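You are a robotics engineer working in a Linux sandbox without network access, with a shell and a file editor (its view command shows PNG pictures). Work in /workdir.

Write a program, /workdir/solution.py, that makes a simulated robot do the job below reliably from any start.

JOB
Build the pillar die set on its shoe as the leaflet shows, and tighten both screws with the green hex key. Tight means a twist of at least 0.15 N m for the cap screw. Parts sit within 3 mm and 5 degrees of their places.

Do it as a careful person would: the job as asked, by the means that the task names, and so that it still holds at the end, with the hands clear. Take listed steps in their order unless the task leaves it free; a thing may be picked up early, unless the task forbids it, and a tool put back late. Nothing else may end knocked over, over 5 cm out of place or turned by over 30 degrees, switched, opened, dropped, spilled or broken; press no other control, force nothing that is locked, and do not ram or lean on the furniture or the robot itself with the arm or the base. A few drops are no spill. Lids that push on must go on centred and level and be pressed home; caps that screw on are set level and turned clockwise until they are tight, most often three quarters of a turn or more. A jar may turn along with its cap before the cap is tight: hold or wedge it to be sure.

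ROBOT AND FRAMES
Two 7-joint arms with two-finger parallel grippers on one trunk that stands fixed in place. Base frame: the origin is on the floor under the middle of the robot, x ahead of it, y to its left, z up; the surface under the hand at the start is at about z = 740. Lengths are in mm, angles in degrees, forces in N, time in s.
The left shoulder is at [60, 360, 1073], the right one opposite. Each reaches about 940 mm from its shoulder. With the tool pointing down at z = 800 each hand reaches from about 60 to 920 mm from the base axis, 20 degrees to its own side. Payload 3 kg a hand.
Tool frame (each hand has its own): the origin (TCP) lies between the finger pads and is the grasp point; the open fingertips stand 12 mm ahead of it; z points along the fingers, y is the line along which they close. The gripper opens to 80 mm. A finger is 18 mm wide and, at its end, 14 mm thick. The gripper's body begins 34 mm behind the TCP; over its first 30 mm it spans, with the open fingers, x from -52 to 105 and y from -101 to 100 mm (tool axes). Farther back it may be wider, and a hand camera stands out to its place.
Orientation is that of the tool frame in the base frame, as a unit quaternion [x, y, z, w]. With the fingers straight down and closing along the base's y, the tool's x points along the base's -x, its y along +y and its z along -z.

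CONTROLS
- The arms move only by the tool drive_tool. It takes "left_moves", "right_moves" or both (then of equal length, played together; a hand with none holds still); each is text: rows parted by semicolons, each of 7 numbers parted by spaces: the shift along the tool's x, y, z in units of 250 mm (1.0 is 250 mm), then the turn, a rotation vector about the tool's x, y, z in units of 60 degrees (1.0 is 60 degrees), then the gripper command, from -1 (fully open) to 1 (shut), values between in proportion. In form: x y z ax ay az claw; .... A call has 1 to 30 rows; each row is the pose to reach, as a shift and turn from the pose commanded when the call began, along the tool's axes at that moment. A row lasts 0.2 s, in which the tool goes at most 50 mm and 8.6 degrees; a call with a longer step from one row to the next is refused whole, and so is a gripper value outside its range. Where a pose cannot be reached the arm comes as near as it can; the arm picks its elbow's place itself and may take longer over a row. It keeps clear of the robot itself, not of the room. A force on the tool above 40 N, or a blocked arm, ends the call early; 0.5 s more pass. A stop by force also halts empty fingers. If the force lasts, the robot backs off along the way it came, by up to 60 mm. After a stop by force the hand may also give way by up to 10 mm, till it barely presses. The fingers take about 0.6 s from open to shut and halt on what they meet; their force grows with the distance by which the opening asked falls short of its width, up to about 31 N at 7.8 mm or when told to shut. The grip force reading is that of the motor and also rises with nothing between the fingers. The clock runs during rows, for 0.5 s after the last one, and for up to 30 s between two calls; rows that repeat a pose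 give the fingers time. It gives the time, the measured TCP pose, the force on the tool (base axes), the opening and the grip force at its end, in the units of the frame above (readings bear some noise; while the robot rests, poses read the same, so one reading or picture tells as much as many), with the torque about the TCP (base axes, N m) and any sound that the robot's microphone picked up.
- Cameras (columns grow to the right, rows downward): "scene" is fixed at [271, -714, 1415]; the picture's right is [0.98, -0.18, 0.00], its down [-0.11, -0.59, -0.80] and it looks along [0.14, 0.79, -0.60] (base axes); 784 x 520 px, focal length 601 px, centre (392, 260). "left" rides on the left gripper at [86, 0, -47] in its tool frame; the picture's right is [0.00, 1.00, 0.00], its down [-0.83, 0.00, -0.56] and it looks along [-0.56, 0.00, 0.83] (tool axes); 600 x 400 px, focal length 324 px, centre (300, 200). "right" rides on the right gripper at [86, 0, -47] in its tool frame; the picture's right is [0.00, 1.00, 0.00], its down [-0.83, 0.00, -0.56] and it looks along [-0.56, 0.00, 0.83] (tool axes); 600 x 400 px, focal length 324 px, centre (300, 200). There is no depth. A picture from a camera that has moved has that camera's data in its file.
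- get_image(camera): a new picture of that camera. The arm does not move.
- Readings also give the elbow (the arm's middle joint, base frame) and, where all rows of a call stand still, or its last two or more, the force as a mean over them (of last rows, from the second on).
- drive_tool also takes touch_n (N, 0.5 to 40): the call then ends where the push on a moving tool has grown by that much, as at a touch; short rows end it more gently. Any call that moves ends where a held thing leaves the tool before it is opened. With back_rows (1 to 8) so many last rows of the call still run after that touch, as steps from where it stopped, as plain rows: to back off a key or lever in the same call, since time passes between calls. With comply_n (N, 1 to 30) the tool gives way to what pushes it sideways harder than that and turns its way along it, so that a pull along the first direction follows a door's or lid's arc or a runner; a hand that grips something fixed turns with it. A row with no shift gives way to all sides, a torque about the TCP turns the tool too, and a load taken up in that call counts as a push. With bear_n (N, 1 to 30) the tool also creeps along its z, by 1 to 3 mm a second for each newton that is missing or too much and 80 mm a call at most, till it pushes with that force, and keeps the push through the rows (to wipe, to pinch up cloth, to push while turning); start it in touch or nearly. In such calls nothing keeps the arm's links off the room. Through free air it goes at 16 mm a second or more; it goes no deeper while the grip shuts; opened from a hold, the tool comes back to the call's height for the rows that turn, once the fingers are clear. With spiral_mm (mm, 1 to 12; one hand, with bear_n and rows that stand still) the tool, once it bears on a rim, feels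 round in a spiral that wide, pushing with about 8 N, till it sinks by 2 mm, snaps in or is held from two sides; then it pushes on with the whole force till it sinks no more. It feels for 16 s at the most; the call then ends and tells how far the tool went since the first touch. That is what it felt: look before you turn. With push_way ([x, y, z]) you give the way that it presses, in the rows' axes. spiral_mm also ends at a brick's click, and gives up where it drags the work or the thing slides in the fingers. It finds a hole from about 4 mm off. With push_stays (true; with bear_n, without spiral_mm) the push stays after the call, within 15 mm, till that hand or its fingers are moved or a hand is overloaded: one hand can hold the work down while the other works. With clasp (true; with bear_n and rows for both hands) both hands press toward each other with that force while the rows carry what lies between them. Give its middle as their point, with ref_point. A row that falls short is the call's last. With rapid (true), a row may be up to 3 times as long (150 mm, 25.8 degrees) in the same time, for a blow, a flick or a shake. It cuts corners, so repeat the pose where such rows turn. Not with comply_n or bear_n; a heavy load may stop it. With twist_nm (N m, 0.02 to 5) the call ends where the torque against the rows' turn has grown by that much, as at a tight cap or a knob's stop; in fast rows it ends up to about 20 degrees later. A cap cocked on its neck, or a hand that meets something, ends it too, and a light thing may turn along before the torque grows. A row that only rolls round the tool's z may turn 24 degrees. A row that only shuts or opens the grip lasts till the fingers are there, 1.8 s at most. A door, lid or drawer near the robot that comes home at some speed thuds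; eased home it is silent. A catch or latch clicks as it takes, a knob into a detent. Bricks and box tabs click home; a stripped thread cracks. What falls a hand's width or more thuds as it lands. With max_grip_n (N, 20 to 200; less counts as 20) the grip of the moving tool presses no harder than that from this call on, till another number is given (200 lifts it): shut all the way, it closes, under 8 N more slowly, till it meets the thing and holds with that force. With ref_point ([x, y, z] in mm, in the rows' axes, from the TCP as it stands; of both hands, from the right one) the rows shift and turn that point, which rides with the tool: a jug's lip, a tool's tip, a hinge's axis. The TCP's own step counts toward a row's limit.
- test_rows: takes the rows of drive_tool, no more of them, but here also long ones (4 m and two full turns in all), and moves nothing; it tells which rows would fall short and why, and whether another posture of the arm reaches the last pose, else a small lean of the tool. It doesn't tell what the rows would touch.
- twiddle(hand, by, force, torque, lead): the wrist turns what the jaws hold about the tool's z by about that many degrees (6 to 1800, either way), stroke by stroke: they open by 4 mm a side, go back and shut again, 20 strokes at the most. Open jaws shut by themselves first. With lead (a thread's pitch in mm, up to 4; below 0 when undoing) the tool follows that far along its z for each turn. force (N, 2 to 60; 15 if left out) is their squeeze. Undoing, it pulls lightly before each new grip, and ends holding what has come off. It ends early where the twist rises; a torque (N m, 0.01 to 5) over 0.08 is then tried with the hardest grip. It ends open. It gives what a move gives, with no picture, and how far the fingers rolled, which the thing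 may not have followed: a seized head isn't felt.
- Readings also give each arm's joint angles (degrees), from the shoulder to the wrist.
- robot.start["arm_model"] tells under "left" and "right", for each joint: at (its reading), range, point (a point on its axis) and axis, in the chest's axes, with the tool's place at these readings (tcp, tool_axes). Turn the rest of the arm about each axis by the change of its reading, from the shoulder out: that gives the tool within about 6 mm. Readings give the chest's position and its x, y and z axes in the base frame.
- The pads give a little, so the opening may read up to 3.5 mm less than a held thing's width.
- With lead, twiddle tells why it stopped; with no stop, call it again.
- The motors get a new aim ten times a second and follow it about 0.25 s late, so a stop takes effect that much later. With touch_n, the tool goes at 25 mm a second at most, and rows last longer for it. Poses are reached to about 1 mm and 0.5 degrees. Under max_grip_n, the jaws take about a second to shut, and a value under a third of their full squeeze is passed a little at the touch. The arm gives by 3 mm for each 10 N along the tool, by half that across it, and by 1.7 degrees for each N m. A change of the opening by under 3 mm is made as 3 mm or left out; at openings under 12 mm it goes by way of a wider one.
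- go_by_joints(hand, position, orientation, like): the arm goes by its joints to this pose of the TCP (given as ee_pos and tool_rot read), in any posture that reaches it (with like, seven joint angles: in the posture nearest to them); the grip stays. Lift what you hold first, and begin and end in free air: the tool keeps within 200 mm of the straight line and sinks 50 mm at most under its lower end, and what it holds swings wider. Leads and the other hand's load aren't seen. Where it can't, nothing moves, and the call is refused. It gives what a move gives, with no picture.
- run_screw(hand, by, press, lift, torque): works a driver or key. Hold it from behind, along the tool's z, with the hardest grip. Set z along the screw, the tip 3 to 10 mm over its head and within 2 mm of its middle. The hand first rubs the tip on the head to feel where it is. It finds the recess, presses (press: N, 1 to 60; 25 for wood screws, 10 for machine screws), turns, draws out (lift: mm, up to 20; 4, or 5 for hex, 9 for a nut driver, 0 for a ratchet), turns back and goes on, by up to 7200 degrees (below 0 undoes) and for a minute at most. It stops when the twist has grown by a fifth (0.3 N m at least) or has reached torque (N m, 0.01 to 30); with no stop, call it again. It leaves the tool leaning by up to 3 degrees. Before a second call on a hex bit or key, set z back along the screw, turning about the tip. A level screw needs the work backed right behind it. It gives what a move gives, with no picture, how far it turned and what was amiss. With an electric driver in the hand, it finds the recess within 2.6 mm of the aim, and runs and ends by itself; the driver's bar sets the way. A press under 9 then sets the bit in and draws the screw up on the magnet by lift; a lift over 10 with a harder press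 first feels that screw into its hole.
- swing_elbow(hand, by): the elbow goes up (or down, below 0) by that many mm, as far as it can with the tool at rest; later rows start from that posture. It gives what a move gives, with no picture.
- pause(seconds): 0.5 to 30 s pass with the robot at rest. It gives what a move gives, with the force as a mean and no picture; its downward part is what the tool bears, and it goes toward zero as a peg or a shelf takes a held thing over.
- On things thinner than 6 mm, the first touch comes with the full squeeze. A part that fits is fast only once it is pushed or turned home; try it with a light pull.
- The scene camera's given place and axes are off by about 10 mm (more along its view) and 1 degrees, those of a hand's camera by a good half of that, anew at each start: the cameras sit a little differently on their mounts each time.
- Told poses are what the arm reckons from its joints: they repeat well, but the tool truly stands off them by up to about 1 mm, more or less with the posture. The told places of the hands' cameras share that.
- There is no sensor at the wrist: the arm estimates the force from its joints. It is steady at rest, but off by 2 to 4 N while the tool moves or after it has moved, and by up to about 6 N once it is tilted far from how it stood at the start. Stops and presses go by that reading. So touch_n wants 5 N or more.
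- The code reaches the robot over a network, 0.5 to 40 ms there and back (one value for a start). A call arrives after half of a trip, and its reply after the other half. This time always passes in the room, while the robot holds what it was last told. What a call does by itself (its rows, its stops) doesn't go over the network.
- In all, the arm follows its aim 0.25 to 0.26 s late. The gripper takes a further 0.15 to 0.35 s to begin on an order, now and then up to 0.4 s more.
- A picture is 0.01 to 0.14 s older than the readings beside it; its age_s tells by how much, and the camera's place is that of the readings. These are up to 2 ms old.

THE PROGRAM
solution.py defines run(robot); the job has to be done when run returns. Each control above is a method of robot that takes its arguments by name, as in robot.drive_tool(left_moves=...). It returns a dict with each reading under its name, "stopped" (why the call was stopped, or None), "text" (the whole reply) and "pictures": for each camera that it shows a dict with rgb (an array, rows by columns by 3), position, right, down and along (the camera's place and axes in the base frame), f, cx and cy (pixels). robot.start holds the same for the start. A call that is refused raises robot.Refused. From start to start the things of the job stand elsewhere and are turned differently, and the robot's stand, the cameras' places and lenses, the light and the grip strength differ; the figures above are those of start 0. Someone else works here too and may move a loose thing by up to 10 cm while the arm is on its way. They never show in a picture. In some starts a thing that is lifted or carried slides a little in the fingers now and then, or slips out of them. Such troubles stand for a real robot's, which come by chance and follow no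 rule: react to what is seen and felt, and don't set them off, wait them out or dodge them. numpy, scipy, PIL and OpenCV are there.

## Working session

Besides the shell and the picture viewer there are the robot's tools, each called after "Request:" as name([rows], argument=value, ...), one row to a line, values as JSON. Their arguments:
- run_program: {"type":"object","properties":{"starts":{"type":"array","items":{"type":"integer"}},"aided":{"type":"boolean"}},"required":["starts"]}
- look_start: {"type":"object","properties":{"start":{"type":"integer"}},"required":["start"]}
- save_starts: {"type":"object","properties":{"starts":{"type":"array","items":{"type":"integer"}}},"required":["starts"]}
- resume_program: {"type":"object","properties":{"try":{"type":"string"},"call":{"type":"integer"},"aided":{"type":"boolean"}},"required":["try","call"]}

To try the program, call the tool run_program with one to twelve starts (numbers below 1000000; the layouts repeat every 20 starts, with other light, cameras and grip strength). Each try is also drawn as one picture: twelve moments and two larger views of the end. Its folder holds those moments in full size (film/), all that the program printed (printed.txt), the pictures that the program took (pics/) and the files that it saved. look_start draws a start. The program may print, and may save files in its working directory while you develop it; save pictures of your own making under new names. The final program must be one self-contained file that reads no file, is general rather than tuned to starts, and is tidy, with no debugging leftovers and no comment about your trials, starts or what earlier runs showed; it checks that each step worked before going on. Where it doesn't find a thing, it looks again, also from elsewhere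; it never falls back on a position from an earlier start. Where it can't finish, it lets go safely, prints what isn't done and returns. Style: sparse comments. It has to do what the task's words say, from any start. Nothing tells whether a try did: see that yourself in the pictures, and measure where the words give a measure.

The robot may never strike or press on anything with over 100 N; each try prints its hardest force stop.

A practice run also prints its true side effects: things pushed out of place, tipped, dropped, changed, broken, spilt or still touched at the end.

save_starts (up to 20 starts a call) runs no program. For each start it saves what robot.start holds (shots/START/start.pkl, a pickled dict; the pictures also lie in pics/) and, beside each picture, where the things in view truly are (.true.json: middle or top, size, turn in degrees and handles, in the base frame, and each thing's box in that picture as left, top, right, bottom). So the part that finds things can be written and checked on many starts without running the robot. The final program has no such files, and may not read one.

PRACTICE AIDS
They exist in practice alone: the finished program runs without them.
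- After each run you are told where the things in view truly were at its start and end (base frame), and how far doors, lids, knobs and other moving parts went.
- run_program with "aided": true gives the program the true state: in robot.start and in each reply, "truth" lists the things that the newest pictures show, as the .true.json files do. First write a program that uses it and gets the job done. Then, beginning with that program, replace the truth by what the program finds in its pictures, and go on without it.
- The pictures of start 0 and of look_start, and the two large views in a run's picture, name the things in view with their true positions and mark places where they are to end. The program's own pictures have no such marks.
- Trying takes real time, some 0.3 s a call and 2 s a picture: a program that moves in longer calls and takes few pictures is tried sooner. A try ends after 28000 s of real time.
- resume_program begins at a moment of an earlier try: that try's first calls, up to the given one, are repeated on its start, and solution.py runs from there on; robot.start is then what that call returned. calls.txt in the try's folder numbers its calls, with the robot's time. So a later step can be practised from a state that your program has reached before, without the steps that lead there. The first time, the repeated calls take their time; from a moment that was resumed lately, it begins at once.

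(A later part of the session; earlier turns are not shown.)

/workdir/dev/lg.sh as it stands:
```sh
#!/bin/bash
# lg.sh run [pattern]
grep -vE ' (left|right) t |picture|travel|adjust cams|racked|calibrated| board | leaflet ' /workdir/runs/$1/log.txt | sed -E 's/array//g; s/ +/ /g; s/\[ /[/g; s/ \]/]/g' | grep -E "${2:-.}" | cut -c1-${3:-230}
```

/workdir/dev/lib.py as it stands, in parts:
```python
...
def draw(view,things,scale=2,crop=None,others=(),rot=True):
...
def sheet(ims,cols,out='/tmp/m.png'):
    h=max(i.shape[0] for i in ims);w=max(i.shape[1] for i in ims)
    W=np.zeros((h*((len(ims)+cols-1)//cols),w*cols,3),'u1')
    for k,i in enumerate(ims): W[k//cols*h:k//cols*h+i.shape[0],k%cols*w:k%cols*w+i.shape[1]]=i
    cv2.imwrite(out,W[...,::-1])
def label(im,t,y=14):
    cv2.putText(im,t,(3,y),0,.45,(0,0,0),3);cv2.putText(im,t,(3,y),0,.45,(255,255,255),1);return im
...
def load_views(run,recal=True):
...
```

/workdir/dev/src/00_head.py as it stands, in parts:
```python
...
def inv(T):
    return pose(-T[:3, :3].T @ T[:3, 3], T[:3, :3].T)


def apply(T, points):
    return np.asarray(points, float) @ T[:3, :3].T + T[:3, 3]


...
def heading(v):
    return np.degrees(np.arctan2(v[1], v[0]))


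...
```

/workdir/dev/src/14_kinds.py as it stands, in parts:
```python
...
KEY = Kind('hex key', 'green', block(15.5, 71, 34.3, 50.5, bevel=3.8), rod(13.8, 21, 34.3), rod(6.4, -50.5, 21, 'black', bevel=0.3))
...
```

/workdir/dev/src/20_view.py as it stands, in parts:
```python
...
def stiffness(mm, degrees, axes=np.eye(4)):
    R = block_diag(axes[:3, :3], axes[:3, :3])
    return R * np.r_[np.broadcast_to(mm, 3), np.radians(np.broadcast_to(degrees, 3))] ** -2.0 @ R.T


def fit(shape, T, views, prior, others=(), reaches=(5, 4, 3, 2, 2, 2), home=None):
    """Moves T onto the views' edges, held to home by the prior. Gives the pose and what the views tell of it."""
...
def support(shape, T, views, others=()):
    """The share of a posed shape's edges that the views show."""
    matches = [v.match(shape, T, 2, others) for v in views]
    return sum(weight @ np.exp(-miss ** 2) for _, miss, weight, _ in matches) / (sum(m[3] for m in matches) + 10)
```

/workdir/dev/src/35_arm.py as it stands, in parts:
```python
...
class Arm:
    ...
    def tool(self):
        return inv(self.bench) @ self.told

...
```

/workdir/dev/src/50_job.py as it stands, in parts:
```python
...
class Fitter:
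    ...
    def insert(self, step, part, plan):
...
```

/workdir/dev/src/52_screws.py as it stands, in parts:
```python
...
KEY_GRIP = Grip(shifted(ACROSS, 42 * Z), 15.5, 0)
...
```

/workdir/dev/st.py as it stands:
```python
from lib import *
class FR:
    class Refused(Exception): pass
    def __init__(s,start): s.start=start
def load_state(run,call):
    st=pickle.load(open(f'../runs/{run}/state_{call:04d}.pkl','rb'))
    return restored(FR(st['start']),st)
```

```bash
cd /workdir/dev; ./lg.sh 019_start111 . 200 | sed -n '/CHECKPOINT.*built/,$p' | grep -v "refit\|in hand\|  key\|gauged\|sighted\|gripped" | sed -E 's/\[.stopped in row ([0-9]+).*/stop \1/; s/ \[\(\(.*//; s/cap screw on the//; s/ M .* q7/ q7/' | cut -c1-150| head -150
```

```text
1831.6 c701 CHECKPOINT 701 built
1831.7 c701 PLAN key 0.4 r g0.0 w16 pick 0.1 1/ 180 o30 place 0.3 0/ 90 [-25 0 180] t0
1915.7 c720 key 0.58 [0.82 -1. 92.17] 135
1915.7 c720 bias [0. 0.11 0.49] [0.07 0.59 0.49]
1933.1 c726 key 0.71 [0.48 -0.97 90.41] 138
1933.6 c726 SCREW  left [-25.13 26.91 104.95] proud 5.36 error [-0.07 0.53 0.15]
1957.5 c728 S down 0 tip [-25.09 26.38 116.89] depth 2.05 F [-2.3 -0.89 5.] q7 -144.7 w 15.2 []
1999.4 c731 S down 20 tip [-24.51 26.28 119.81] depth -0.86 F [1.2 -0.8 -0.5] q7 -125.6 w 15.2 stop 6
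2036.4 c734 S down 40 tip [-24.53 26.76 120.6] depth -1.66 F [1.8 -0.4 1.9] q7 -105.4 w 15.6 stop 6
2059.5 c741 key 0.66 [0.51 -0.66 90.56] 140
2060.0 c741 SCREW  left [-24.55 26.88 105.5] proud 5.9 error [-0.11 0.42 0.42]
2085.7 c743 S down 0 tip [-24.54 26.4 120.64] depth -1.14 F [0.6 -0.7 0.6] q7 -174.4 w 15.2 stop 5
2115.4 c746 S down 20 tip [-24.44 26.54 120.74] depth -1.24 F [0.1 -0.4 0.7] q7 -155.6 w 15.2 stop 5
2142.0 c749 S down 40 tip [-24.44 26.56 116.84] depth 2.66 F [-1.2 -1.09 4.5] q7 -135.2 w 15.2 []
2188.9 c750 S fast tip [-24.24 26.06 115.94] depth 3.56 F [-1.11 -2.69 5.3] q7 104.1 w 15.6 []
2223.6 c757 key 0.52 [0.84 1.5 90.53] 142
2224.0 c757 SCREW  left [-24.7 26.91 104.26] proud 4.66 error [0.1 0.45 0.7]
2245.2 c759 S down 0 tip [-24.69 26.67 120.86] depth -2.6 F [1.3 -0.9 0.5] q7 -198.7 w 15.2 stop 5
2265.8 c762 S down 20 tip [-24.68 26.87 120.36] depth 0.5 F [1.6 -0. 0.] q7 -178.7 w 15.2 stop 6
2285.9 c765 S down 40 tip [-24.31 26.91 120.66] depth 0.19 F [0.5 -0.1 0.4] q7 -158.8 w 15.2 stop 6
2300.7 c772 key 0.71 [0.42 -0.21 90.61] 144
2301.2 c772 SCREW  left [-25.63 26.55 107.31] proud 7.71 error [0.04 0.42 0.49]
2315.0 c774 S down 0 tip [-25.97 25.63 120.49] depth 0.82 F [0.8 -1.3 0.2] q7 -168.6 w 15.2 stop 7
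2333.7 c777 S down 20 tip [-25.02 26.51 119.39] depth 1.92 F [2.5 -2. 4.5] q7 -148.5 w 15.2 []
2361.1 c780 S down 40 tip [-24.35 26.41 119.09] depth 2.22 F [0.2 -0.4 1.2] q7 -129.3 w 15.2 stop 7
2381.7 c788 key 0.64 [-1.91 -0.15 92.51] 145
2381.7 c788 bias [-0.05 -0.49 0.81] [-0.07 -0.99 0.81]
2395.2 c794 key 0.58 [0.33 -0.16 90.66] 148
2395.6 c794 SCREW  left [-23.89 27.68 107.21] proud 7.64 error [0.1 0.36 0.65]
2411.9 c796 S down 0 tip [-23.84 27.31 116.85] depth 4.35 F [0.6 -1.2 0.] q7 -196.4 w 15.2 []
2491.5 c797 S fast tip [-23.98 27.57 115.06] depth 6.15 F [-1. 0.2 3.7] q7 102.3 w 15.6 []
2520.8 c804 key 0.49 [1.22 1.71 90.44] 150
2521.2 c804 SCREW  left [-24.2 27.6 104.51] proud 4.93 error [0.31 0.24 0.54]
2536.6 c806 S down 0 tip [-24.06 28.07 119.97] depth -1.46 F [1.3 -1.5 0.5] q7 -200.4 w 15.2 stop 6
2551.8 c809 S down 20 tip [-23.4 27.72 119.88] depth -1.37 F [1.3 -0.6 1.] q7 -180.2 w 15.2 stop 5
2563.1 c812 S down 40 tip [-23.99 27.39 120.18] depth -1.67 F [1.7 -0.6 -1.1] q7 -160.6 w 15.2 stop 5
2571.1 c819 key 0.69 [0.61 0.06 90.52] 152
2571.5 c819 SCREW  left [-25.36 27.14 106.84] proud 7.25 error [-0. 0.48 0.35]
2577.4 c821 S down 0 tip [-25.02 26.46 120.1] depth 0.74 F [0.5 -0.8 0.] q7 -170.8 w 15.2 stop 5
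2587.7 c824 S down 20 tip [-25.86 26.76 120.] depth 0.84 F [0.3 -1.8 5.3] q7 -150.3 w 15.2 []
2617.3 c827 S down 40 tip [-24.76 26.65 119.8] depth 1.04 F [0.3 -2. 0.4] q7 -131.0 w 15.2 stop 7
2646.2 c835 key 0.64 [-0.92 0.23 92.37] 153
2646.2 c835 bias [-0.04 -0.21 0.53] [-0.03 -0.56 0.53]
2664.6 c841 key 0.55 [0.51 0.06 90.64] 156
2665.0 c841 SCREW  left [-23.49 28.25 106.28] proud 6.73 error [0.12 0.31 0.55]
2679.8 c843 S down 0 tip [-23.37 27.69 116.2] depth 4.08 F [1.4 -1.4 1.1] q7 -199.6 w 15.2 []
2733.1 c844 S fast tip [-23.36 27.77 113.81] depth 6.47 F [-0.2 -0.8 4.] q7 103.1 w 15.6 []
2769.7 c851 key 0.47 [1.25 1.99 90.38] 158
2770.1 c851 SCREW  left [-23.94 27.93 103.72] proud 4.15 error [0.12 0.41 0.57]
2784.9 c853 S down 0 tip [-23.65 27.52 119.15] depth -1.44 F [1.4 -0.4 1.1] q7 -199.1 w 15.2 stop 5
2806.3 c856 S down 20 tip [-23.7 27.84 118.75] depth -1.04 F [0.5 -1.5 0.7] q7 -179.2 w 15.2 stop 5
2825.6 c859 S down 40 tip [-23.93 27.56 118.75] depth -1.03 F [1.1 -0.8 1.6] q7 -159.4 w 15.2 stop 5
2840.2 c866 key 0.71 [0.58 0.08 90.58] 160
2840.7 c866 SCREW  left [-23.65 27.59 103.14] proud 3.55 error [-0.06 0.29 0.71]
2856.9 c868 S down 0 tip [-23.2 27.51 117.56] depth -0.42 F [0.4 -1.3 0.3] q7 -169.3 w 15.2 stop 6
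2870.5 c871 S down 20 tip [-23.05 27.04 117.26] depth -0.13 F [0.9 -1. 1.6] q7 -149.2 w 15.2 stop 6
2883.2 c874 S down 40 tip [-22.97 26.67 117.46] depth -0.32 F [1.5 -0.3 0.7] q7 -129.7 w 15.2 stop 6
2902.2 c882 key 0.56 [-0.4 0.23 92.21] 161
2902.2 c882 bias [-0.03 -0.23 0.21] [-0.02 -0.02 0.21]
2918.0 c888 key 0.54 [0.47 0.04 90.65] 164
2918.5 c888 SCREW  left [-23.82 27.4 102.31] proud 2.73 error [0.3 0.73 0.75]
2936.2 c894 key 0.68 [0.58 0.01 90.33] 166
2936.6 c894 SCREW  right [-24.22 -26.69 104.8] proud 5.2 error [-0.2 0.11 0.18]
2952.3 c896 S down 0 tip [-23.87 -27.03 120.55] depth -1.75 F [0.8 -2.1 1.3] q7 -152.2 w 15.2 stop 5
2973.2 c899 S down 20 tip [-23.87 -27.12 120.55] depth 0.0 F [0.9 0.2 1.1] q7 -132.0 w 15.2 stop 7
2994.6 c902 S down 40 tip [-23.93 -27.17 116.85] depth 3.7 F [0.6 -1.4 0.] q7 -112.3 w 15.2 []
3036.8 c903 S fast tip [-24. -26.81 115.85] depth 4.7 F [-0.6 -1.49 6.3] q7 105.6 w 15.6 []
3052.7 c910 key 0.6 [0.59 0.06 90.51] 168
3053.1 c910 SCREW  right [-23.96 -26.38 105.09] proud 5.46 error [-0.18 0.26 0.33]
3062.4 c912 S down 0 tip [-23.89 -26.7 115.97] depth 3.12 F [-0.2 -1.1 2.3] q7 -199.0 w 15.2 []
3127.5 c913 S fast tip [-23.98 -26.82 114.67] depth 4.42 F [0.5 -1.9 5.3] q7 105.6 w 15.6 []
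3160.7 c920 key 0.59 [0.65 0.01 90.53] 170
3161.1 c920 SCREW  right [-24.07 -26.68 103.44] proud 3.76 error [-0.14 -0.02 0.02]
3178.4 c922 S down 0 tip [-23.95 -26.53 114.64] depth 2.79 F [1.1 -0.5 2.1] q7 -198.9 w 15.2 []
3230.5 c923 S fast tip [-24.13 -26.63 113.64] depth 3.79 F [-0.5 -1.6 4.1] q7 106.0 w 15.6 []
3257.7 c930 key 0.58 [0.71 0.02 90.52] 172
3258.1 c930 SCREW  right [-24.06 -26.77 102.25] proud 2.52 error [0.18 -0.03 0.09]
3274.7 c932 S down 0 tip [-23.77 -26.49 113.86] depth 2.38 F [1.4 -0.7 1.9] q7 -198.8 w 15.2 []
3336.1 c933 S fast tip [-24.15 -26.53 112.46] depth 3.78 F [0.5 0.7 4.2] q7 105.2 w 15.6 []
3351.0 c940 key 0.59 [0.7 0.05 90.48] 174
3351.5 c940 SCREW  right [-24.05 -26.88 100.89] proud 1.12 error [0.01 -0.03 0.42]
3364.3 c942 S down 0 tip [-23.56 -26.76 112.59] depth 2.29 F [-0.7 -0.2 4.1] q7 -199.0 w 15.2 []
3402.9 c945 S down 20 tip [-24.25 -27.04 112.59] depth 2.3 F [0.3 -1.1 4.9] q7 -179.2 w 15.2 []
3429.6 c948 S down 40 tip [-24.41 -27.07 112.49] depth 2.4 F [-0.4 -2.6 4.1] q7 -158.6 w 15.2 []
3442.8 c949 S fast tip [-24.56 -27.38 112.5] depth 2.39 F [-0.5 -0.5 4.] q7 -65.9 w 15.6 []
3483.8 c950 S slow tip [-24.58 -26.98 111.69] depth 3.2 F [-1.2 -1.89 5.5] q7 106.3 w 15.6 []
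3501.7 c957 key 0.59 [0.67 0.02 90.48] 176
3502.2 c957 SCREW  right [-24.42 -26.91 99.94] proud 0.14 error [0.16 0.05 0.21]
3513.1 c959 S down 0 tip [-24.29 -26.88 111.6] depth 2.34 F [0.4 -1. 3.2] q7 -198.3 w 15.2 []
3513.1 c959 S fast tip [-24.29 -26.88 111.6] depth 2.34 F [0.4 -1. 3.2] q7 -198.3 w 15.2 []
3528.6 c960 S slow tip [-24.61 -26.87 111.5] depth 2.44 F [-0.6 0.1 0.9] q7 -145.8 w 15.6 stop 8
3546.1 c962 S proof tip [-24.67 -26.78 111.5] depth 2.26 F [-0.8 -0.4 0.4] q7 -141.5 w 15.6 stop 7
3560.9 c970 key 0.71 [0.63 -0.07 90.23] 178
3561.3 c970 SCREW  right [-25.02 -26.74 100.08] proud 0.29 error [-0.08 0.09 0.22]
3570.6 c972 S down 0 tip [-24.78 -26.59 111.74] depth 2.34 F [-0. -1. 2.6] q7 -150.7 w 15.6 []
3570.6 c972 S fast tip [-24.78 -26.59 111.74] depth 2.34 F [-0. -1. 2.6] q7 -150.7 w 15.6 []
3578.1 c973 S slow tip [-25.4 -26.72 111.84] depth 2.24 F [0.4 0.2 0.8] q7 -139.0 w 15.6 stop 3
3596.5 c975 S proof tip [-24.81 -26.79 111.74] depth 2.3 F [-0.3 -1.9 1.] q7 -134.8 w 15.6 stop 7
3613.8 c983 key 0.71 [0.41 -0.08 90.13] 180
3614.3 c983 SCREW  right [-25.55 -26.58 100.28] proud 0.5 error [0.1 -0.08 0.05]
3624.4 c989 key 0.54 [0.67 1.76 90.33] 182
3624.8 c989 SCREW  left [-23.76 27.65 102.05] proud 2.26 error [0.37 0.38 0.64]
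3634.9 c991 S down 0 tip [-24.07 27.69 118.49] depth -2.44 F [0.6 -0.4 -0.3] q7 -197.1 w 15.6 stop 4
3645.8 c994 S down 20 tip [-23.41 27.29 118.49] depth -0.01 F [0.6 0.5 0.2] q7 -177.8 w 15.6 stop 6
3655.3 c997 S down 40 tip [-24.72 27.58 118.59] depth -0.1 F [1.4 -0.8 0.7] q7 -157.7 w 15.6 stop 6
3663.7 c1004 key 0.7 [0.28 -0.06 90.61] 184
3664.2 c1004 SCREW  left [-23.22 28.01 103.88] proud 4.09 error [-0.08 0.46 0.59]
3673.1 c1006 S down 0 tip [-22.17 28.06 118.22] depth -0.34 F [0.5 -0.6 -0.4] q7 -168.0 w 15.6 stop 7
3684.1 c1009 S down 20 tip [-23.35 27.23 117.11] depth 0.77 F [0.1 -0.8 0.2] q7 -147.9 w 15.2 stop 7
3695.9 c1012 S down 40 tip [-23.25 27.17 116.92] depth 0.97 F [0.7 -0.4 -0.1] q7 -127.6 w 15.2 stop 7
3712.6 c1020 key 0.53 [3.75 0.64 91.8] 185
3712.6 c1020 bias [0.16 2.61 0.29] [0.35 4.63 0.33]
3723.6 c1026 key 0.55 [0.14 -0. 90.64] 188
3724.0 c1026 SCREW  left [-23.88 27.79 102.47] proud 2.71 error [-0.05 0.57 0.64]
3735.1 c1028 S down 0 tip [-23.52 27.12 118.41] depth -1.94 F [-0.6 -0.5 0.7] q7 -196.6 w 15.2 stop 5
3747.2 c1031 S down 20 tip [-23.79 27.41 118.66] depth -0.25 F [1.4 -0.1 0.1] q7 -177.6 w 15.2 stop 7
3759.1 c1034 S down 40 tip [-23.51 27.59 118.22] depth 0.19 F [1. -0.9 0.1] q7 -158.0 w 15.2 stop 6
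3887.4 c1035 S felt tip [-24.83 26.82 118.28] depth 0.13 F [3.1 -0.7 8.] q7 -156.0 w 15.2 ['the right tool went since the first touch: [-2.2, -1.1, 0.
3900.8 c1042 key 0.72 [0.06 -0. 90.61] 190
3901.2 c1042 SCREW  left [-23.28 28.01 103.75] proud 3.99 error [-0.23 0.43 0.34]
3910.5 c1044 S down 0 tip [-22.67 27.91 118.34] depth -0.59 F [0.7 -0.6 -0.2] q7 -165.8 w 15.2 stop 6
3922.2 c1047 S down 20 tip [-22.83 26.97 118.16] depth -0.41 F [0.9 -0.4 0.4] q7 -146.7 w 15.2 stop 6
3935.0 c1050 S down 40 tip [-22.16 28.05 118.43] depth -0.68 F [0.1 -1.9 -0.3] q7 -126.1 w 15.2 stop 6
4061.1 c1051 S felt tip [-22.85 29.2 118.42] depth -0.67 F [-0.91 -4.09 8.9] q7 -124.6 w 15.6 ['the right tool went since the first touch: [-0.7, 1.3,
4068.6 c1053 TROUBLE the  left does not tighten
4103.8 c1067 lowered hex key to 66.4 aim 66.3 F [0.4 -0. 0.] off [-0.65 -0.14]
4121.3 c1075 confirm hex key 0.65 [102.54 -261.78 65.91] lean [-0.16 0.66] yaw 90.3 profile [(66, 0.65), (66, 0.65), (66, 0.34), (66, 0.43), (66, 0.47
4121.9 c1075 PLAN key 0.3 r g0.0 w16 pick 0.0 1/-180 o30 place 0.3 0/ 120 [-25 0 180] t0
4159.6 c1092 key 0.53 [3.93 -0.61 91.89] 198
4159.6 c1092 bias [0.08 1.65 0.38] [0.22 3.18 0.4]
4170.8 c1098 key 0.6 [1.81 -0.85 90.54] 201
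4171.3 c1098 SCREW  left [-23.83 27.95 102.25] proud 2.52 error [0.16 0.39 0.52]
4184.6 c1104 key 0.58 [1.19 -0.76 90.43] 203
4185.0 c1104 SCREW  left [-23.75 27.96 101.9] proud 2.15 error [0.07 0.39 0.6]
4198.4 c1106 S down 0 tip [-23.72 27.47 118.47] depth -2.58 F [0.1 -0.5 0.9] q7 -194.6 w 15.2 stop 5
4211.5 c1109 S down 20 tip [-23.28 28.11 118.37] depth 0.1 F [1.6 -0.8 0.] q7 -174.8 w 15.2 stop 5
4224.4 c1112 S down 40 tip [-23.62 27.03 118.68] depth -0.2 F [-0.3 -0.5 0.7] q7 -155.0 w 15.2 stop 6
4235.0 c1119 key 0.72 [1.46 -0.56 90.48] 205
4235.3 c1119 SCREW  left [-23.16 28.22 103.71] proud 3.97 error [-0.09 0.45 0.73]
4246.4 c1121 S down 0 tip [-22.44 28.12 118.31] depth -0.6 F [0.2 -0.4 -0.2] q7 -164.9 w 15.2 stop 7
4257.4 c1124 S down 20 tip [-23.07 28.09 118.41] depth -0.7 F [0.6 -0.7 0.5] q7 -145.1 w 15.2 stop 5
4268.4 c1127 S down 40 tip [-22.75 27.98 118.42] depth -0.7 F [0.2 -1.4 0.3] q7 -125.2 w 15.2 stop 6
4284.6 c1135 key 0.56 [2.27 0.08 91.84] 206
4284.6 c1135 bias [0.02 0.58 0.49] [0.07 1.24 0.49]
4296.2 c1141 key 0.56 [1.58 -0.28 90.47] 209
4296.6 c1141 SCREW  left [-23.63 27.88 102.47] proud 2.75 error [0.03 0.46 0.57]
4310.9 c1143 S down 0 tip [-24.11 26.85 113.73] depth 2.74 F [-0.1 -1.49 6.2] q7 -193.9 w 15.2 []
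4354.8 c1144 S fast tip [-23.28 26.77 112.54] depth 3.93 F [-1.3 -1.89 5.5] q7 102.7 w 15.6 []
4378.5 c1151 key 0.55 [-0.11 1.3 90.31] 211
4379.0 c1151 SCREW  left [-23.81 28.04 101.27] proud 1.54 error [-0.03 0.37 0.48]
```

```bash
cd /workdir/runs; grep -c run_screw */calls.txt | grep -v ":0"; ls; ls ../dev
```

```text
013_start0/calls.txt:7
002_start0
003_start0
004_start0
005_start9
006_start20
006_start21
006_start23
006_start26
006_start28
006_start29
007_start0
008_start32
008_start34
009_start40
009_start41
009_start43
009_start46
009_start48
009_start50
009_start53
009_start55
009_start56
009_start59
010_start0
011_start0
012_start0
013_start0
013_start33
014_start0
015_start0
016_start0
017_start61
017_start62
017_start64
017_start65
017_start67
017_start69
017_start71
017_start72
017_start73
017_start74
017_start77
017_start78
018_start81
018_start82
018_start83
018_start86
018_start88
018_start89
018_start90
018_start91
018_start97
019_start100
019_start101
019_start103
019_start106
019_start108
019_start111
019_start115
019_start116
019_start119
build.py
cal1.py
crops.py
dbgfind.py
det1.py
det2.py
ed.py
fake.py
geo1.py
geo2.py
geo3.py
geofit.py
hooks.py
lg.sh
lib.py
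mem.py
mini.py
mont.py
names.py
p3.py
p4.py
p5.py
plan1.py
plan2.py
plan3.py
recal.py
sk.py
src
st.py
stack.py
stats.py
t_job.py
t_pos.py
t_screw.py
t_survey.py
```

```bash
cd /workdir/dev; cat t_screw.py; ./lg.sh 013_start0 . 600 | grep -v "refit\|gauged\|in hand" | tail -40 | cut -c1-520; grep -B1 -A1 run_screw ../runs/013_start0/calls.txt | head -30
```

```text
def run(robot):
    try:
        job = restored(robot, _pickle.loads(_zlib.decompress(_b64.b64decode(RESUME))))
        cell, scene = job.cell, job.scene
        plan = job.take_key(); arm = plan.arm; key = arm.load
        tip = lambda: apply(key.in_hand, KEY.bottom * Z)
        def say(what):
            note('S', what, 'tip', apply(arm.tool, tip()), 'over', round(apply(arm.tool, tip())[2] - head()[2], 2), 'F', arm.force, 'M', arm.torque, 'yaw', round(heading(arm.tool[:3, 0]), 1), 'q7', arm.joints[6], 'w', arm.width,
                 [l for l in arm.said.splitlines() if not l.startswith(('left_', 'right_', 'chest'))])
        def tool_at(yaw, height):
            T = turn(Z, yaw) @ DOWN
            return shifted(T, head() + height * Z - apply(T, tip()))
        def refind(views):
            screw.fitted, T0, screw.pose = False, screw.pose, None
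            job.gauge(arm, views)
            job.confirm(step, screw, views)
        for step in job.steps[-2:]:
            screw = step.part
            head = lambda: apply(screw.pose, SCREW.top * Z)
            T, joints = job.upright(arm, head() + 105 * Z)
            yaw = heading(-T[:3, 0]) + joints[6] + 45
            joints = arm.follow(joints, tool_at(yaw, 15))
            cell.travel(arm, tool_at(yaw, 15), joints)
            own = [arm.view()]
            if step is job.steps[-2]:
                side = job.watch(arm, head() + np.outer([-4, 0, 10, 20, 40], Z), own)
                job.gauge(arm, own + side)
                cell.park(cell.other(arm))
            arm.roll(-120, 23, tip()); yaw += 120
            say('rolled')
            refind(own + [arm.view()])
            for stroke in range(7):
                arm.move(tool_at(yaw, 2.5), 5, touch_n=8); say('over')
                arm.view()
                arm.move(tool_at(yaw, -4), 1, touch_n=6); say('down')
                arm.roll(70, 5, tip(), bear_n=7, twist_nm=0.1); say('first')
                arm.view()
                before = heading(arm.tool[:3, 0])
                stopped = arm.roll(170, 10, tip(), bear_n=7, twist_nm=0.1); say('second')
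                arm.view()
                arm.shift(12 * Z, 3); say('out')
                views = [arm.view()]
                arm.roll(-((yaw - heading(-arm.tool[:3, 0])) % 360), 23, tip()); say('back')
                refind(views + [arm.view()])
                checkpoint(job, 'stroke')
                if stopped or screw.pose[2, 3] < 100.6: break
            arm.shift(25 * Z)
    except Exception:
        note(_tb.format_exc()); print('FAILED')
1318.6 c488 lowered shank plate to 110.9 aim 109.1 F [0.4 -0.4 3.2] False off [0.02 -0.15]
1336.6 c496 confirm shank plate 0.65 [-24.34 0.02 111.48] lean [0.11 -0.07] yaw -0.5 profile [(104, 0.24), (110, 0.56), (111, 0.65), (111, 0.64), (114, 0.43), (119, 0.29)]
1336.6 c496 CHECKPOINT 496 cap screw on the left
1340.3 c496 PLAN cap screw on the left [122.61 -115.01 5.48] SET DOWN 13.8 r g4.9 w15 pick 5.0 0/ 60 o29 place 8.7 0/ 174 [17 -199 5] t82
1354.2 c502 sighted cap screw 0.55 [-0.24 0.37 -0.09 -0.36 -0.04 0.31]
1359.6 c506 gripped cap screw want 15.0 got 13.8 off [0.15 0.13 0.08]
1403.9 c527 spot cap screw 0.81 (([16.31, -197.97, 5.48]), 82.2) [99, 100, 101]
1405.7 c527 PLAN cap screw on the left [16.31 -197.97 5.48] fit 8.3 l g3.2 w13 pick 5.6 46/-149 o27 place 2.8 -36/-135 [-24 27 111] t0
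1417.7 c533 sighted cap screw 0.73 [-0.04 -0.1 0.03 -0.48 0.78 -0.43]
1424.0 c537 gripped cap screw want 12.9 got 12.0 off [0.01 -0.11 -0.08]
1463.0 c553 lowered cap screw on the left to 110.7 aim 111.0 F [0.7 -1.9 1.] False off [0.15 -0.26]
1474.0 c561 confirm cap screw on the left 0.46 [-24.47 27.63 105.29] lean [0.38 1.15] yaw -0.6 profile [(99, 0.25), (101, 0.32), (105, 0.46), (109, 0.22), (112, 0.26), (113, 0.26), (117, 0.26)]
1474.1 c561 CHECKPOINT 561 cap screw on the right
1475.3 c561 PLAN cap screw on the right [110.81 111.03 5.46] SET DOWN 16.2 r g3.7 w 7 pick 7.4 -2/ 47 o12 place 8.8 -2/ 60 [17 233 5] t82
1485.5 c566 sighted cap screw 0.5 [-0.93 -0.93 0.41 0.51 -0.47 -0.45]
1493.1 c570 gripped cap screw want 7.2 got 4.9 off [0.25 -0.02 -0.08]
1546.1 c595 spot cap screw 0.89 (([16.43, 233.97, 5.47]), 82.2) [111, 112, 113]
1547.3 c595 PLAN cap screw on the right [16.43 233.97 5.47] fit 8.2 l g3.2 w13 pick 5.0 46/ 60 o27 place 3.1 -36/ 135 [-24 -27 111] t0
1553.9 c599 sighted cap screw 0.71 [-0.15 -0.12 0. 0.75 -0.43 0.06]
1561.5 c603 gripped cap screw want 12.9 got 12.0 off [-0.21 0.1 0.07]
1599.9 c615 lowered cap screw on the right to 111.4 aim 111.0 F [-0.4 -1.2 1.5] False off [0.14 -0.15]
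1611.4 c623 confirm cap screw on the right 0.54 [-24.41 -26.54 105.37] lean [1.38 -1.09] yaw -0.3 profile [(100, 0.42), (101, 0.31), (105, 0.54), (109, 0.26), (113, 0.31), (115, 0.25), (117, 0.28)]
1611.4 c623 CHECKPOINT 623 built
1611.5 c623 PLAN key 0.4 r g0.0 w16 pick 0.1 -1/-180 o30 place 0.3 0/ 90 [-25 0 180] t0
1620.2 c628 sighted hex key 0.66 [0.26 -0.1 -0.41 -0.41 0.33 -0.14]
1628.2 c632 gripped hex key want 15.5 got 15.6 off [0.68 -0.18 0.15]
2042.8 c643 SCREWED ['t: 975.6', 'turned: 634.0'] tip [-25.47 24.97 121.61]
2056.5 c649 confirm cap screw on the left 0.57 [-24.92 26.72 102.09] lean [0.33 0.03] yaw -1.6 profile [(99, 0.45), (102, 0.57), (102, 0.57), (109, 0.34), (110, 0.26), (114, 0.3), (117, 0.28)]
2409.2 c651 SCREWED ['t: 1034.5', 'turned: 171.0'] tip [-24.97 27.11 116.77]
2425.2 c657 confirm cap screw on the left 0.56 [-24.95 26.81 100.19] lean [0.56 -0.03] yaw -1.8 profile [(100, 0.56), (100, 0.55), (107, 0.32), (108, 0.34), (113, 0.31), (113, 0.32), (118, 0.24)]
2696.2 c659 SCREWED ['t: 1079.4', 'turned: 208.0', 'stopped: the twist has grown'] tip [-24.15 27. 110.14]
2728.7 c665 confirm cap screw on the left 0.55 [-24.27 26.44 99.34] lean [0.36 0.21] yaw -3.9 profile [(99, 0.55), (99, 0.54), (107, 0.36), (108, 0.35), (111, 0.34), (112, 0.34), (118, 0.2)]
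2862.0 c667 SCREWED ['t: 1105.3', 'turned: 5.0', 'stopped: the twist has grown'] tip [-24.33 27.1 109.72]
2889.8 c673 confirm cap screw on the left 0.57 [-24.16 26.38 99.33] lean [0.11 0.28] yaw -4.3 profile [(99, 0.57), (99, 0.55), (107, 0.36), (108, 0.33), (112, 0.34), (112, 0.33), (118, 0.25)]
3362.2 c683 SCREWED ['t: 1185.8', 'turned: 0.0', 'stopped: the bit has found no recess'] tip [-25.36 -24.81 118.97]
3372.3 c689 confirm cap screw on the right 0.47 [-27.92 -28.47 104.11] lean [-0.25 -0.77] yaw -4.3 profile [(98, 0.36), (104, 0.47), (105, 0.46), (110, 0.45), (111, 0.37), (116, 0.27), (116, 0.29)]
3565.1 c691 SCREWED ['t: 1249.1', 'turned: 679.0'] tip [-28.24 -28.17 122.26]
3577.1 c697 confirm cap screw on the right 0.62 [-26.93 -27.69 101.77] lean [1.18 0.12] yaw -4.3 profile [(101, 0.46), (102, 0.62), (106, 0.38), (108, 0.36), (110, 0.36), (114, 0.27), (116, 0.25)]
3628.1 c699 SCREWED ['t: 1269.0', 'turned: 0.0', 'stopped: the bit has found no recess'] tip [-27.09 -27.01 118.3]
3636.6 c705 confirm cap screw on the right 0.62 [-27.07 -27.84 101.46] lean [1.6 -0.41] yaw -4.1 profile [(101, 0.46), (101, 0.62), (106, 0.43), (108, 0.24), (111, 0.28), (113, 0.32), (117, 0.25)]
642 914.4 s drive_tool
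643 975.6 s run_screw
644 977.1 s drive_tool
--
650 984.5 s drive_tool
651 1034.5 s run_screw
652 1036.0 s drive_tool
--
658 1043.7 s drive_tool
659 1079.4 s run_screw
660 1081.0 s drive_tool
--
666 1089.7 s drive_tool
667 1105.3 s run_screw
668 1106.8 s drive_tool
--
682 1123.3 s drive_tool
683 1185.8 s run_screw
684 1187.4 s drive_tool
--
690 1193.8 s drive_tool
691 1249.1 s run_screw
692 1250.7 s drive_tool
--
698 1258.3 s drive_tool
699 1269.0 s run_screw
700 1270.5 s drive_tool
```

```bash
cd /workdir/dev; export OMP_NUM_THREADS=1; cat > /tmp/k2.py <<'E'
import sys; sys.path.insert(0,'/workdir/dev')
from plan3 import *
run=sys.argv[1];allv={v.index:v for v in load_views(run)};ims=[]
for i in map(int,sys.argv[2:]):
    v=allv[i];base=v.tool@inv(KEY_GRIP.tool)
    T=fit(KEY.shape,base,[v],stiffness([2.5,.8,2.5],[1,4,1],v.tool),reaches=(8,6,4,3,2,2))[0]
    print(i,round(support(KEY.shape,T,[v]),2),apply(inv(v.tool)@T,KEY.bottom*Z),apply(inv(v.tool)@T,42*Z),round(heading(v.tool[:3,0])))
    ims.append(label(draw(v,[(KEY.shape,T)],2,rot=False)[240:,440:760].copy(),str(i)))
sheet(ims,4)
E
python3 /tmp/k2.py 019_start111 135 137 138 142 144 145 148 150
```

```text
135 0.66 [-0.98 -0.97 92.04] [-0.21 -0.61 -0.46] -90
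137 0.68 [-1.08 -0.83 92.04] [-0.22 -0.65 -0.46] -90
138 0.66 [ 0.3  -0.93 90.73] [ 2.04  0.02 -1.75] 0
142 0.49 [ 0.76  1.5  90.95] [ 0.54  0.23 -1.54] 54
144 0.72 [ 0.15 -0.21 91.08] [ 0.17 -0.08 -1.42] 23
145 0.62 [-0.94 -0.07 91.59] [ 0.2  -0.27 -0.9 ] -90
148 0.55 [ 0.16 -0.15 91.02] [ 0.35  0.   -1.48] 53
150 0.42 [ 0.33  1.57 91.94] [-0.31 -0.47 -0.54] 56
```

View /tmp/m.png

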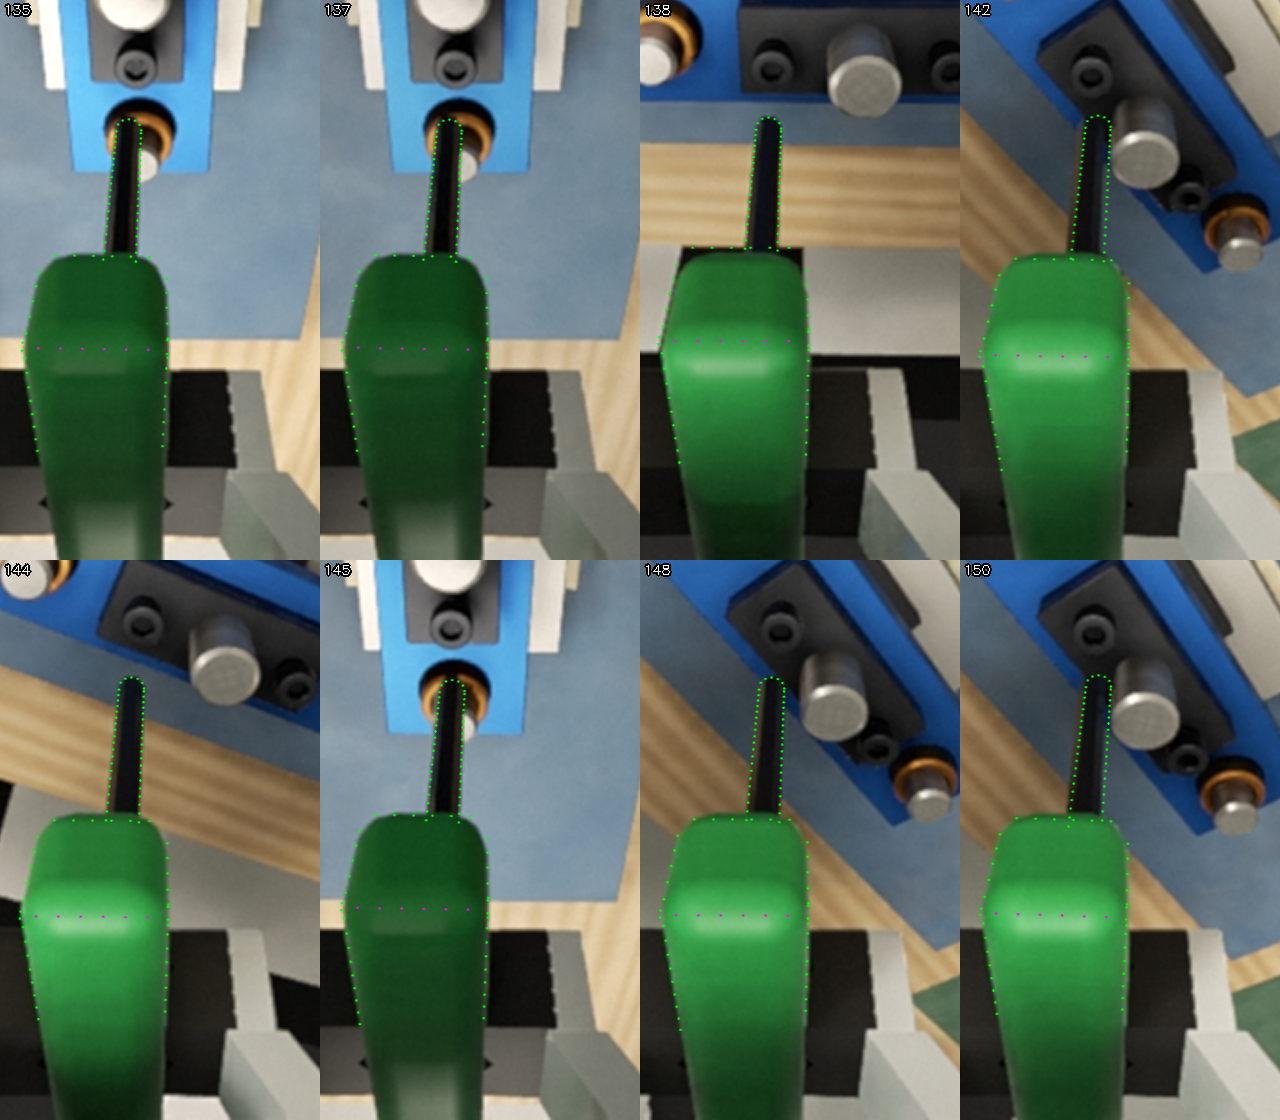

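```bash
cd /workdir/dev && wc -l src/* && cat src/52_screws*
```

```text
    86 src/00_head.py
   135 src/10_shapes.py
    33 src/12_bench.py
    77 src/14_kinds.py
   166 src/20_view.py
   108 src/30_kin.py
    40 src/32_relief.py
   227 src/34_find.py
   118 src/35_arm.py
   138 src/40_cell.py
    67 src/42_board.py
   171 src/44_scene.py
   178 src/46_plan.py
   168 src/48_steps.py
   279 src/50_job.py
   174 src/52_screws.py
    44 src/60_run.py
  2209 total
# ---------------------------------------------------------------- the screws

PITCH, ENGAGED = 1.25, 2.3
SOCKET_PLAY, WRIST_FROM, WRIST_TO = 6, -201, 107
KEY_GRIP = Grip(shifted(ACROSS, 42 * Z), 15.5, 0)


class Screwdriver:
    """Works the hex key: stroke by stroke, lifting it out of the screw's head to turn the wrist back."""

    def __init__(self, fitter):
        self.fitter, self.cell, self.scene = fitter, fitter.cell, fitter.scene
        self.key = self.scene.key
        self.plan = self.arm = self.bias = None

    @property
    def tip(self):
        return apply(self.key.in_hand, KEY.bottom * Z)

    def key_is_home(self):
        return self.key.pose is not None and np.less(misfit(KEY, self.key.pose, RACK_SEATS[KEY][0]), (6, 22)).all()

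    def put_back(self):
        """Stands the key in its holder, from the hand or from wherever it has got to."""
        if self.arm and self.arm.load:
            try:
                self.fitter.insert(HOLDER, self.key, self.plan)
            except Trouble as trouble:
                note('TROUBLE', trouble)  # dev
                self.fitter.recover()
        self.scene.loose_ones(KEY)
        if not self.key_is_home():
            self.fitter.build(HOLDER)

    def take(self, wary):
        places = np.array([shifted(turn(Z, yaw), [*SHOE_AT, 180]) for yaw in range(0, 360, 30)])
        plan = plan_move(self.cell, self.scene.relief(self.key), alike(KEY, self.key.pose), [KEY_GRIP], places, np.zeros(len(places)), 20)
        if plan is None:
            raise Lost('there is no room to take the hex key')
        note('PLAN key', show(plan))  # dev
        self.arm, self.plan, self.bias = plan.arm, Plan(0, plan.arm, KEY_GRIP, place=plan.pick), None
        self.fitter.take(self.key, plan, wary)

    def above(self, screw, height, yaw):
        T = turn(Z, yaw) @ DOWN
        return shifted(T, apply(screw.pose, SCREW.top * Z) + height * Z - apply(T, self.tip))

    def seen_in(self, view):
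        """The key's pose relative to the camera of the hand that holds it."""
        prior = stiffness([2.5, 0.8, 2.5], [1, 4, 1], self.arm.tool)
        T = fit(KEY.shape, self.arm.tool @ self.key.in_hand, [view], prior, reaches=(8, 6, 4, 3, 2, 2))[0]
        note('   key', round(support(KEY.shape, T, [view]), 2), apply(inv(self.arm.tool) @ T, KEY.bottom * Z), view.index)  # dev
        if support(KEY.shape, T, [view]) < 0.38 or angle(T[:3, 2], -self.arm.tool[:3, 2]) > 4:
            raise Trouble('the hex key has slid in the fingers')
        return inv(view.camera) @ T

    def arrive(self, screw):
        """Comes over the screw with the wrist half wound. With a fresh grip, the other hand helps to measure the key."""
        arm, cell = self.arm, self.cell
        options = [(*cell.posture(arm, self.above(screw, 30, yaw), moving=0.2), yaw) for yaw in range(-180, 180, 15)]
        joints, _, yaw = min(options, key=lambda o: o[1] if o[0] is None else o[1] + ((o[0][6] + 60) / 25) ** 2)
        cell.travel(arm, self.above(screw, 30, yaw), joints)
        if self.bias is None:
            own = arm.view()
            self.fitter.gauge(arm, [own] + self.fitter.watch(arm, apply(screw.pose, np.outer([10, 14, 45, 55, 70], Z)), [own]))
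            self.bias = inv(own.camera @ self.seen_in(own)) @ arm.tool @ self.key.in_hand
            note('   bias', self.bias[:3, 3], apply(self.bias, KEY.bottom * Z) - KEY.bottom * Z)  # dev
            cell.park(cell.other(arm))

    def over_thread(self, step):
        """Takes the screw to stand over its hole in the blue plate, and no lower than it can."""
        z = step.part.pose[2, 3] - min(self.proud(step) + 0.3, 0)
        step.part.pose = way_in(self.scene, replace(step, guide=TOP_PLATE), z)

    def wind_back(self, step):
        """Unwinds the wrist to suit the socket's heading, with a view before and after. Gives how far the arm misjudges the tip's place."""
        arm, key = self.arm, self.key
        before = arm.view([(KEY.shape, arm.tool @ key.in_hand)])
        room = arm.joints[6] - WRIST_FROM + 3
        arm.roll((room + heading(arm.tool[:3, 0]) - step.socket) % 60 - room, 23, self.tip)
        after = arm.view()
        key.in_hand = arm.lens @ self.seen_in(after) @ self.bias
        after.screens.append((KEY.shape, arm.tool @ key.in_hand))
        self.over_thread(step)
        self.scene.refit([before, after], sinking=step.part)
        return apply(after.camera @ inv(arm.lens), self.tip) - apply(arm.tool, self.tip)

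    def depth(self, screw):
        return apply(screw.pose, SCREW.top * Z)[2] - apply(self.arm.tool, self.tip)[2]

    def enter(self, screw, error, feel):
        """Tries the tip in the screw's head, turned a little further each time; tells whether it went in."""
        arm, yaw = self.arm, heading(-self.arm.tool[:3, 0])
        for twist in (0, 20, 40):
            if twist:
                arm.shift(3 * Z, 3)
            arm.move(shifted(self.above(screw, 2.5, yaw - twist), -error), 10)
            arm.move(shifted(self.above(screw, -4, yaw - twist), -error), 1.2, touch_n=7)
            self.say('down %d' % twist, screw)  # dev
            if self.depth(screw) < -1.5:
                screw.pose = shifted(screw.pose, -self.depth(screw) * Z)
            if self.depth(screw) < ENGAGED and feel and twist == 40:
                arm.feel_for_hole(8, 2)
                self.say('felt', screw)  # dev
            if self.depth(screw) >= ENGAGED:
                return True
        return False

    def stroke(self, screw, proud, to_the_end):
        """Turns as far as the wrist goes, slowly where the head nears the plate; tells whether the screw came tight."""
        arm, start = self.arm, self.arm.joints[6]
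        free = np.clip((proud - 0.8) * 360 / PITCH, 0, WRIST_TO - start)
        stopped = free > 30 and arm.roll(free, 23, self.tip, bear_n=6, twist_nm=0.5)
        self.say('fast', screw)  # dev
        if to_the_end and not stopped and WRIST_TO - arm.joints[6] > 30:
            stopped = arm.roll(min(WRIST_TO - arm.joints[6], 246), 8.4, self.tip, bear_n=7, twist_nm=0.35)
            self.say('slow', screw)  # dev
        screw.pose = shifted(screw.pose, -Z * PITCH * (arm.joints[6] - start) / 360)
        if not stopped:
            return False
        arm.roll(-6, 3, self.tip)
        stopped = arm.roll(min(30, WRIST_TO + 6 - arm.joints[6]), 2, self.tip, bear_n=7, twist_nm=0.35)
        self.say('proof', screw)  # dev
        arm.roll(-4, 2, self.tip)
        return bool(stopped) and self.depth(screw) >= ENGAGED

    def say(self, what, screw):  # dev
        arm = self.arm  # dev
        note('   S', what, 'tip', apply(arm.tool, self.tip), 'depth', round(self.depth(screw), 2), 'F', arm.force, 'M', arm.torque, 'yaw', round(heading(arm.tool[:3, 0]), 1), 'q7', arm.joints[6], 'w', arm.width, [l for l in arm.said.splitlines() if not l.startswith(('left', 'right', 'chest', 't:'))])  # dev

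    def proud(self, step):
        plate, = self.scene.guides(step)
        return step.part.pose[2, 3] - plate.pose[2, 3] + 11.8

    def drive(self, step, leave):
        """Runs the screw in until it stands leave mm proud; with 0, until it is tight."""
        screw, misses, held_fast = step.part, 0, False
        if step.tight or leave and self.proud(step) < leave:
            return
        self.arrive(screw)
        for _ in range(16):
            error = self.wind_back(step)
            note('SCREW', step, screw.pose[:3, 3], 'proud', round(self.proud(step), 2), 'error', error, [(p.pose[:3, 3], round(heading(p.pose[:3, 0]), 1)) for p in self.scene.parts if p.kind in (TOP_PLATE, SHANK_PLATE)])  # dev
            step.tight = held_fast and self.proud(step) < 1
            if step.tight or leave and self.proud(step) < leave:
                return
            entered = self.enter(screw, error, misses > 1)
            held_fast = entered and self.stroke(screw, self.proud(step), not leave)
            step.socket = heading(self.arm.tool[:3, 0]) + (SOCKET_PLAY if entered else 10)
            self.arm.shift(7 * Z, 3)
            self.arm.shift(27 * Z, 27)
            misses = 0 if entered else misses + 1
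            if misses == 2:
                self.bias = None
                self.arrive(screw)
            elif misses > 3:
                break
        raise Trouble(f'the {step} does not tighten')

    def tighten(self, one, other):
        """Starts one screw so that the plate can't swing, then tightens the other, then the first."""
        for attempt in range(7):
            try:
                self.put_back()
                self.take(attempt < 2)
                for step, leave in ((one, 3.3), (other, 0), (one, 0)):
                    self.drive(step, leave)
                break
            except Trouble as trouble:
                note('TROUBLE', trouble)  # dev
                with contextlib.suppress(Trouble):
                    if self.arm:
                        self.arm.shift(30 * Z, 10)
        self.put_back()
```

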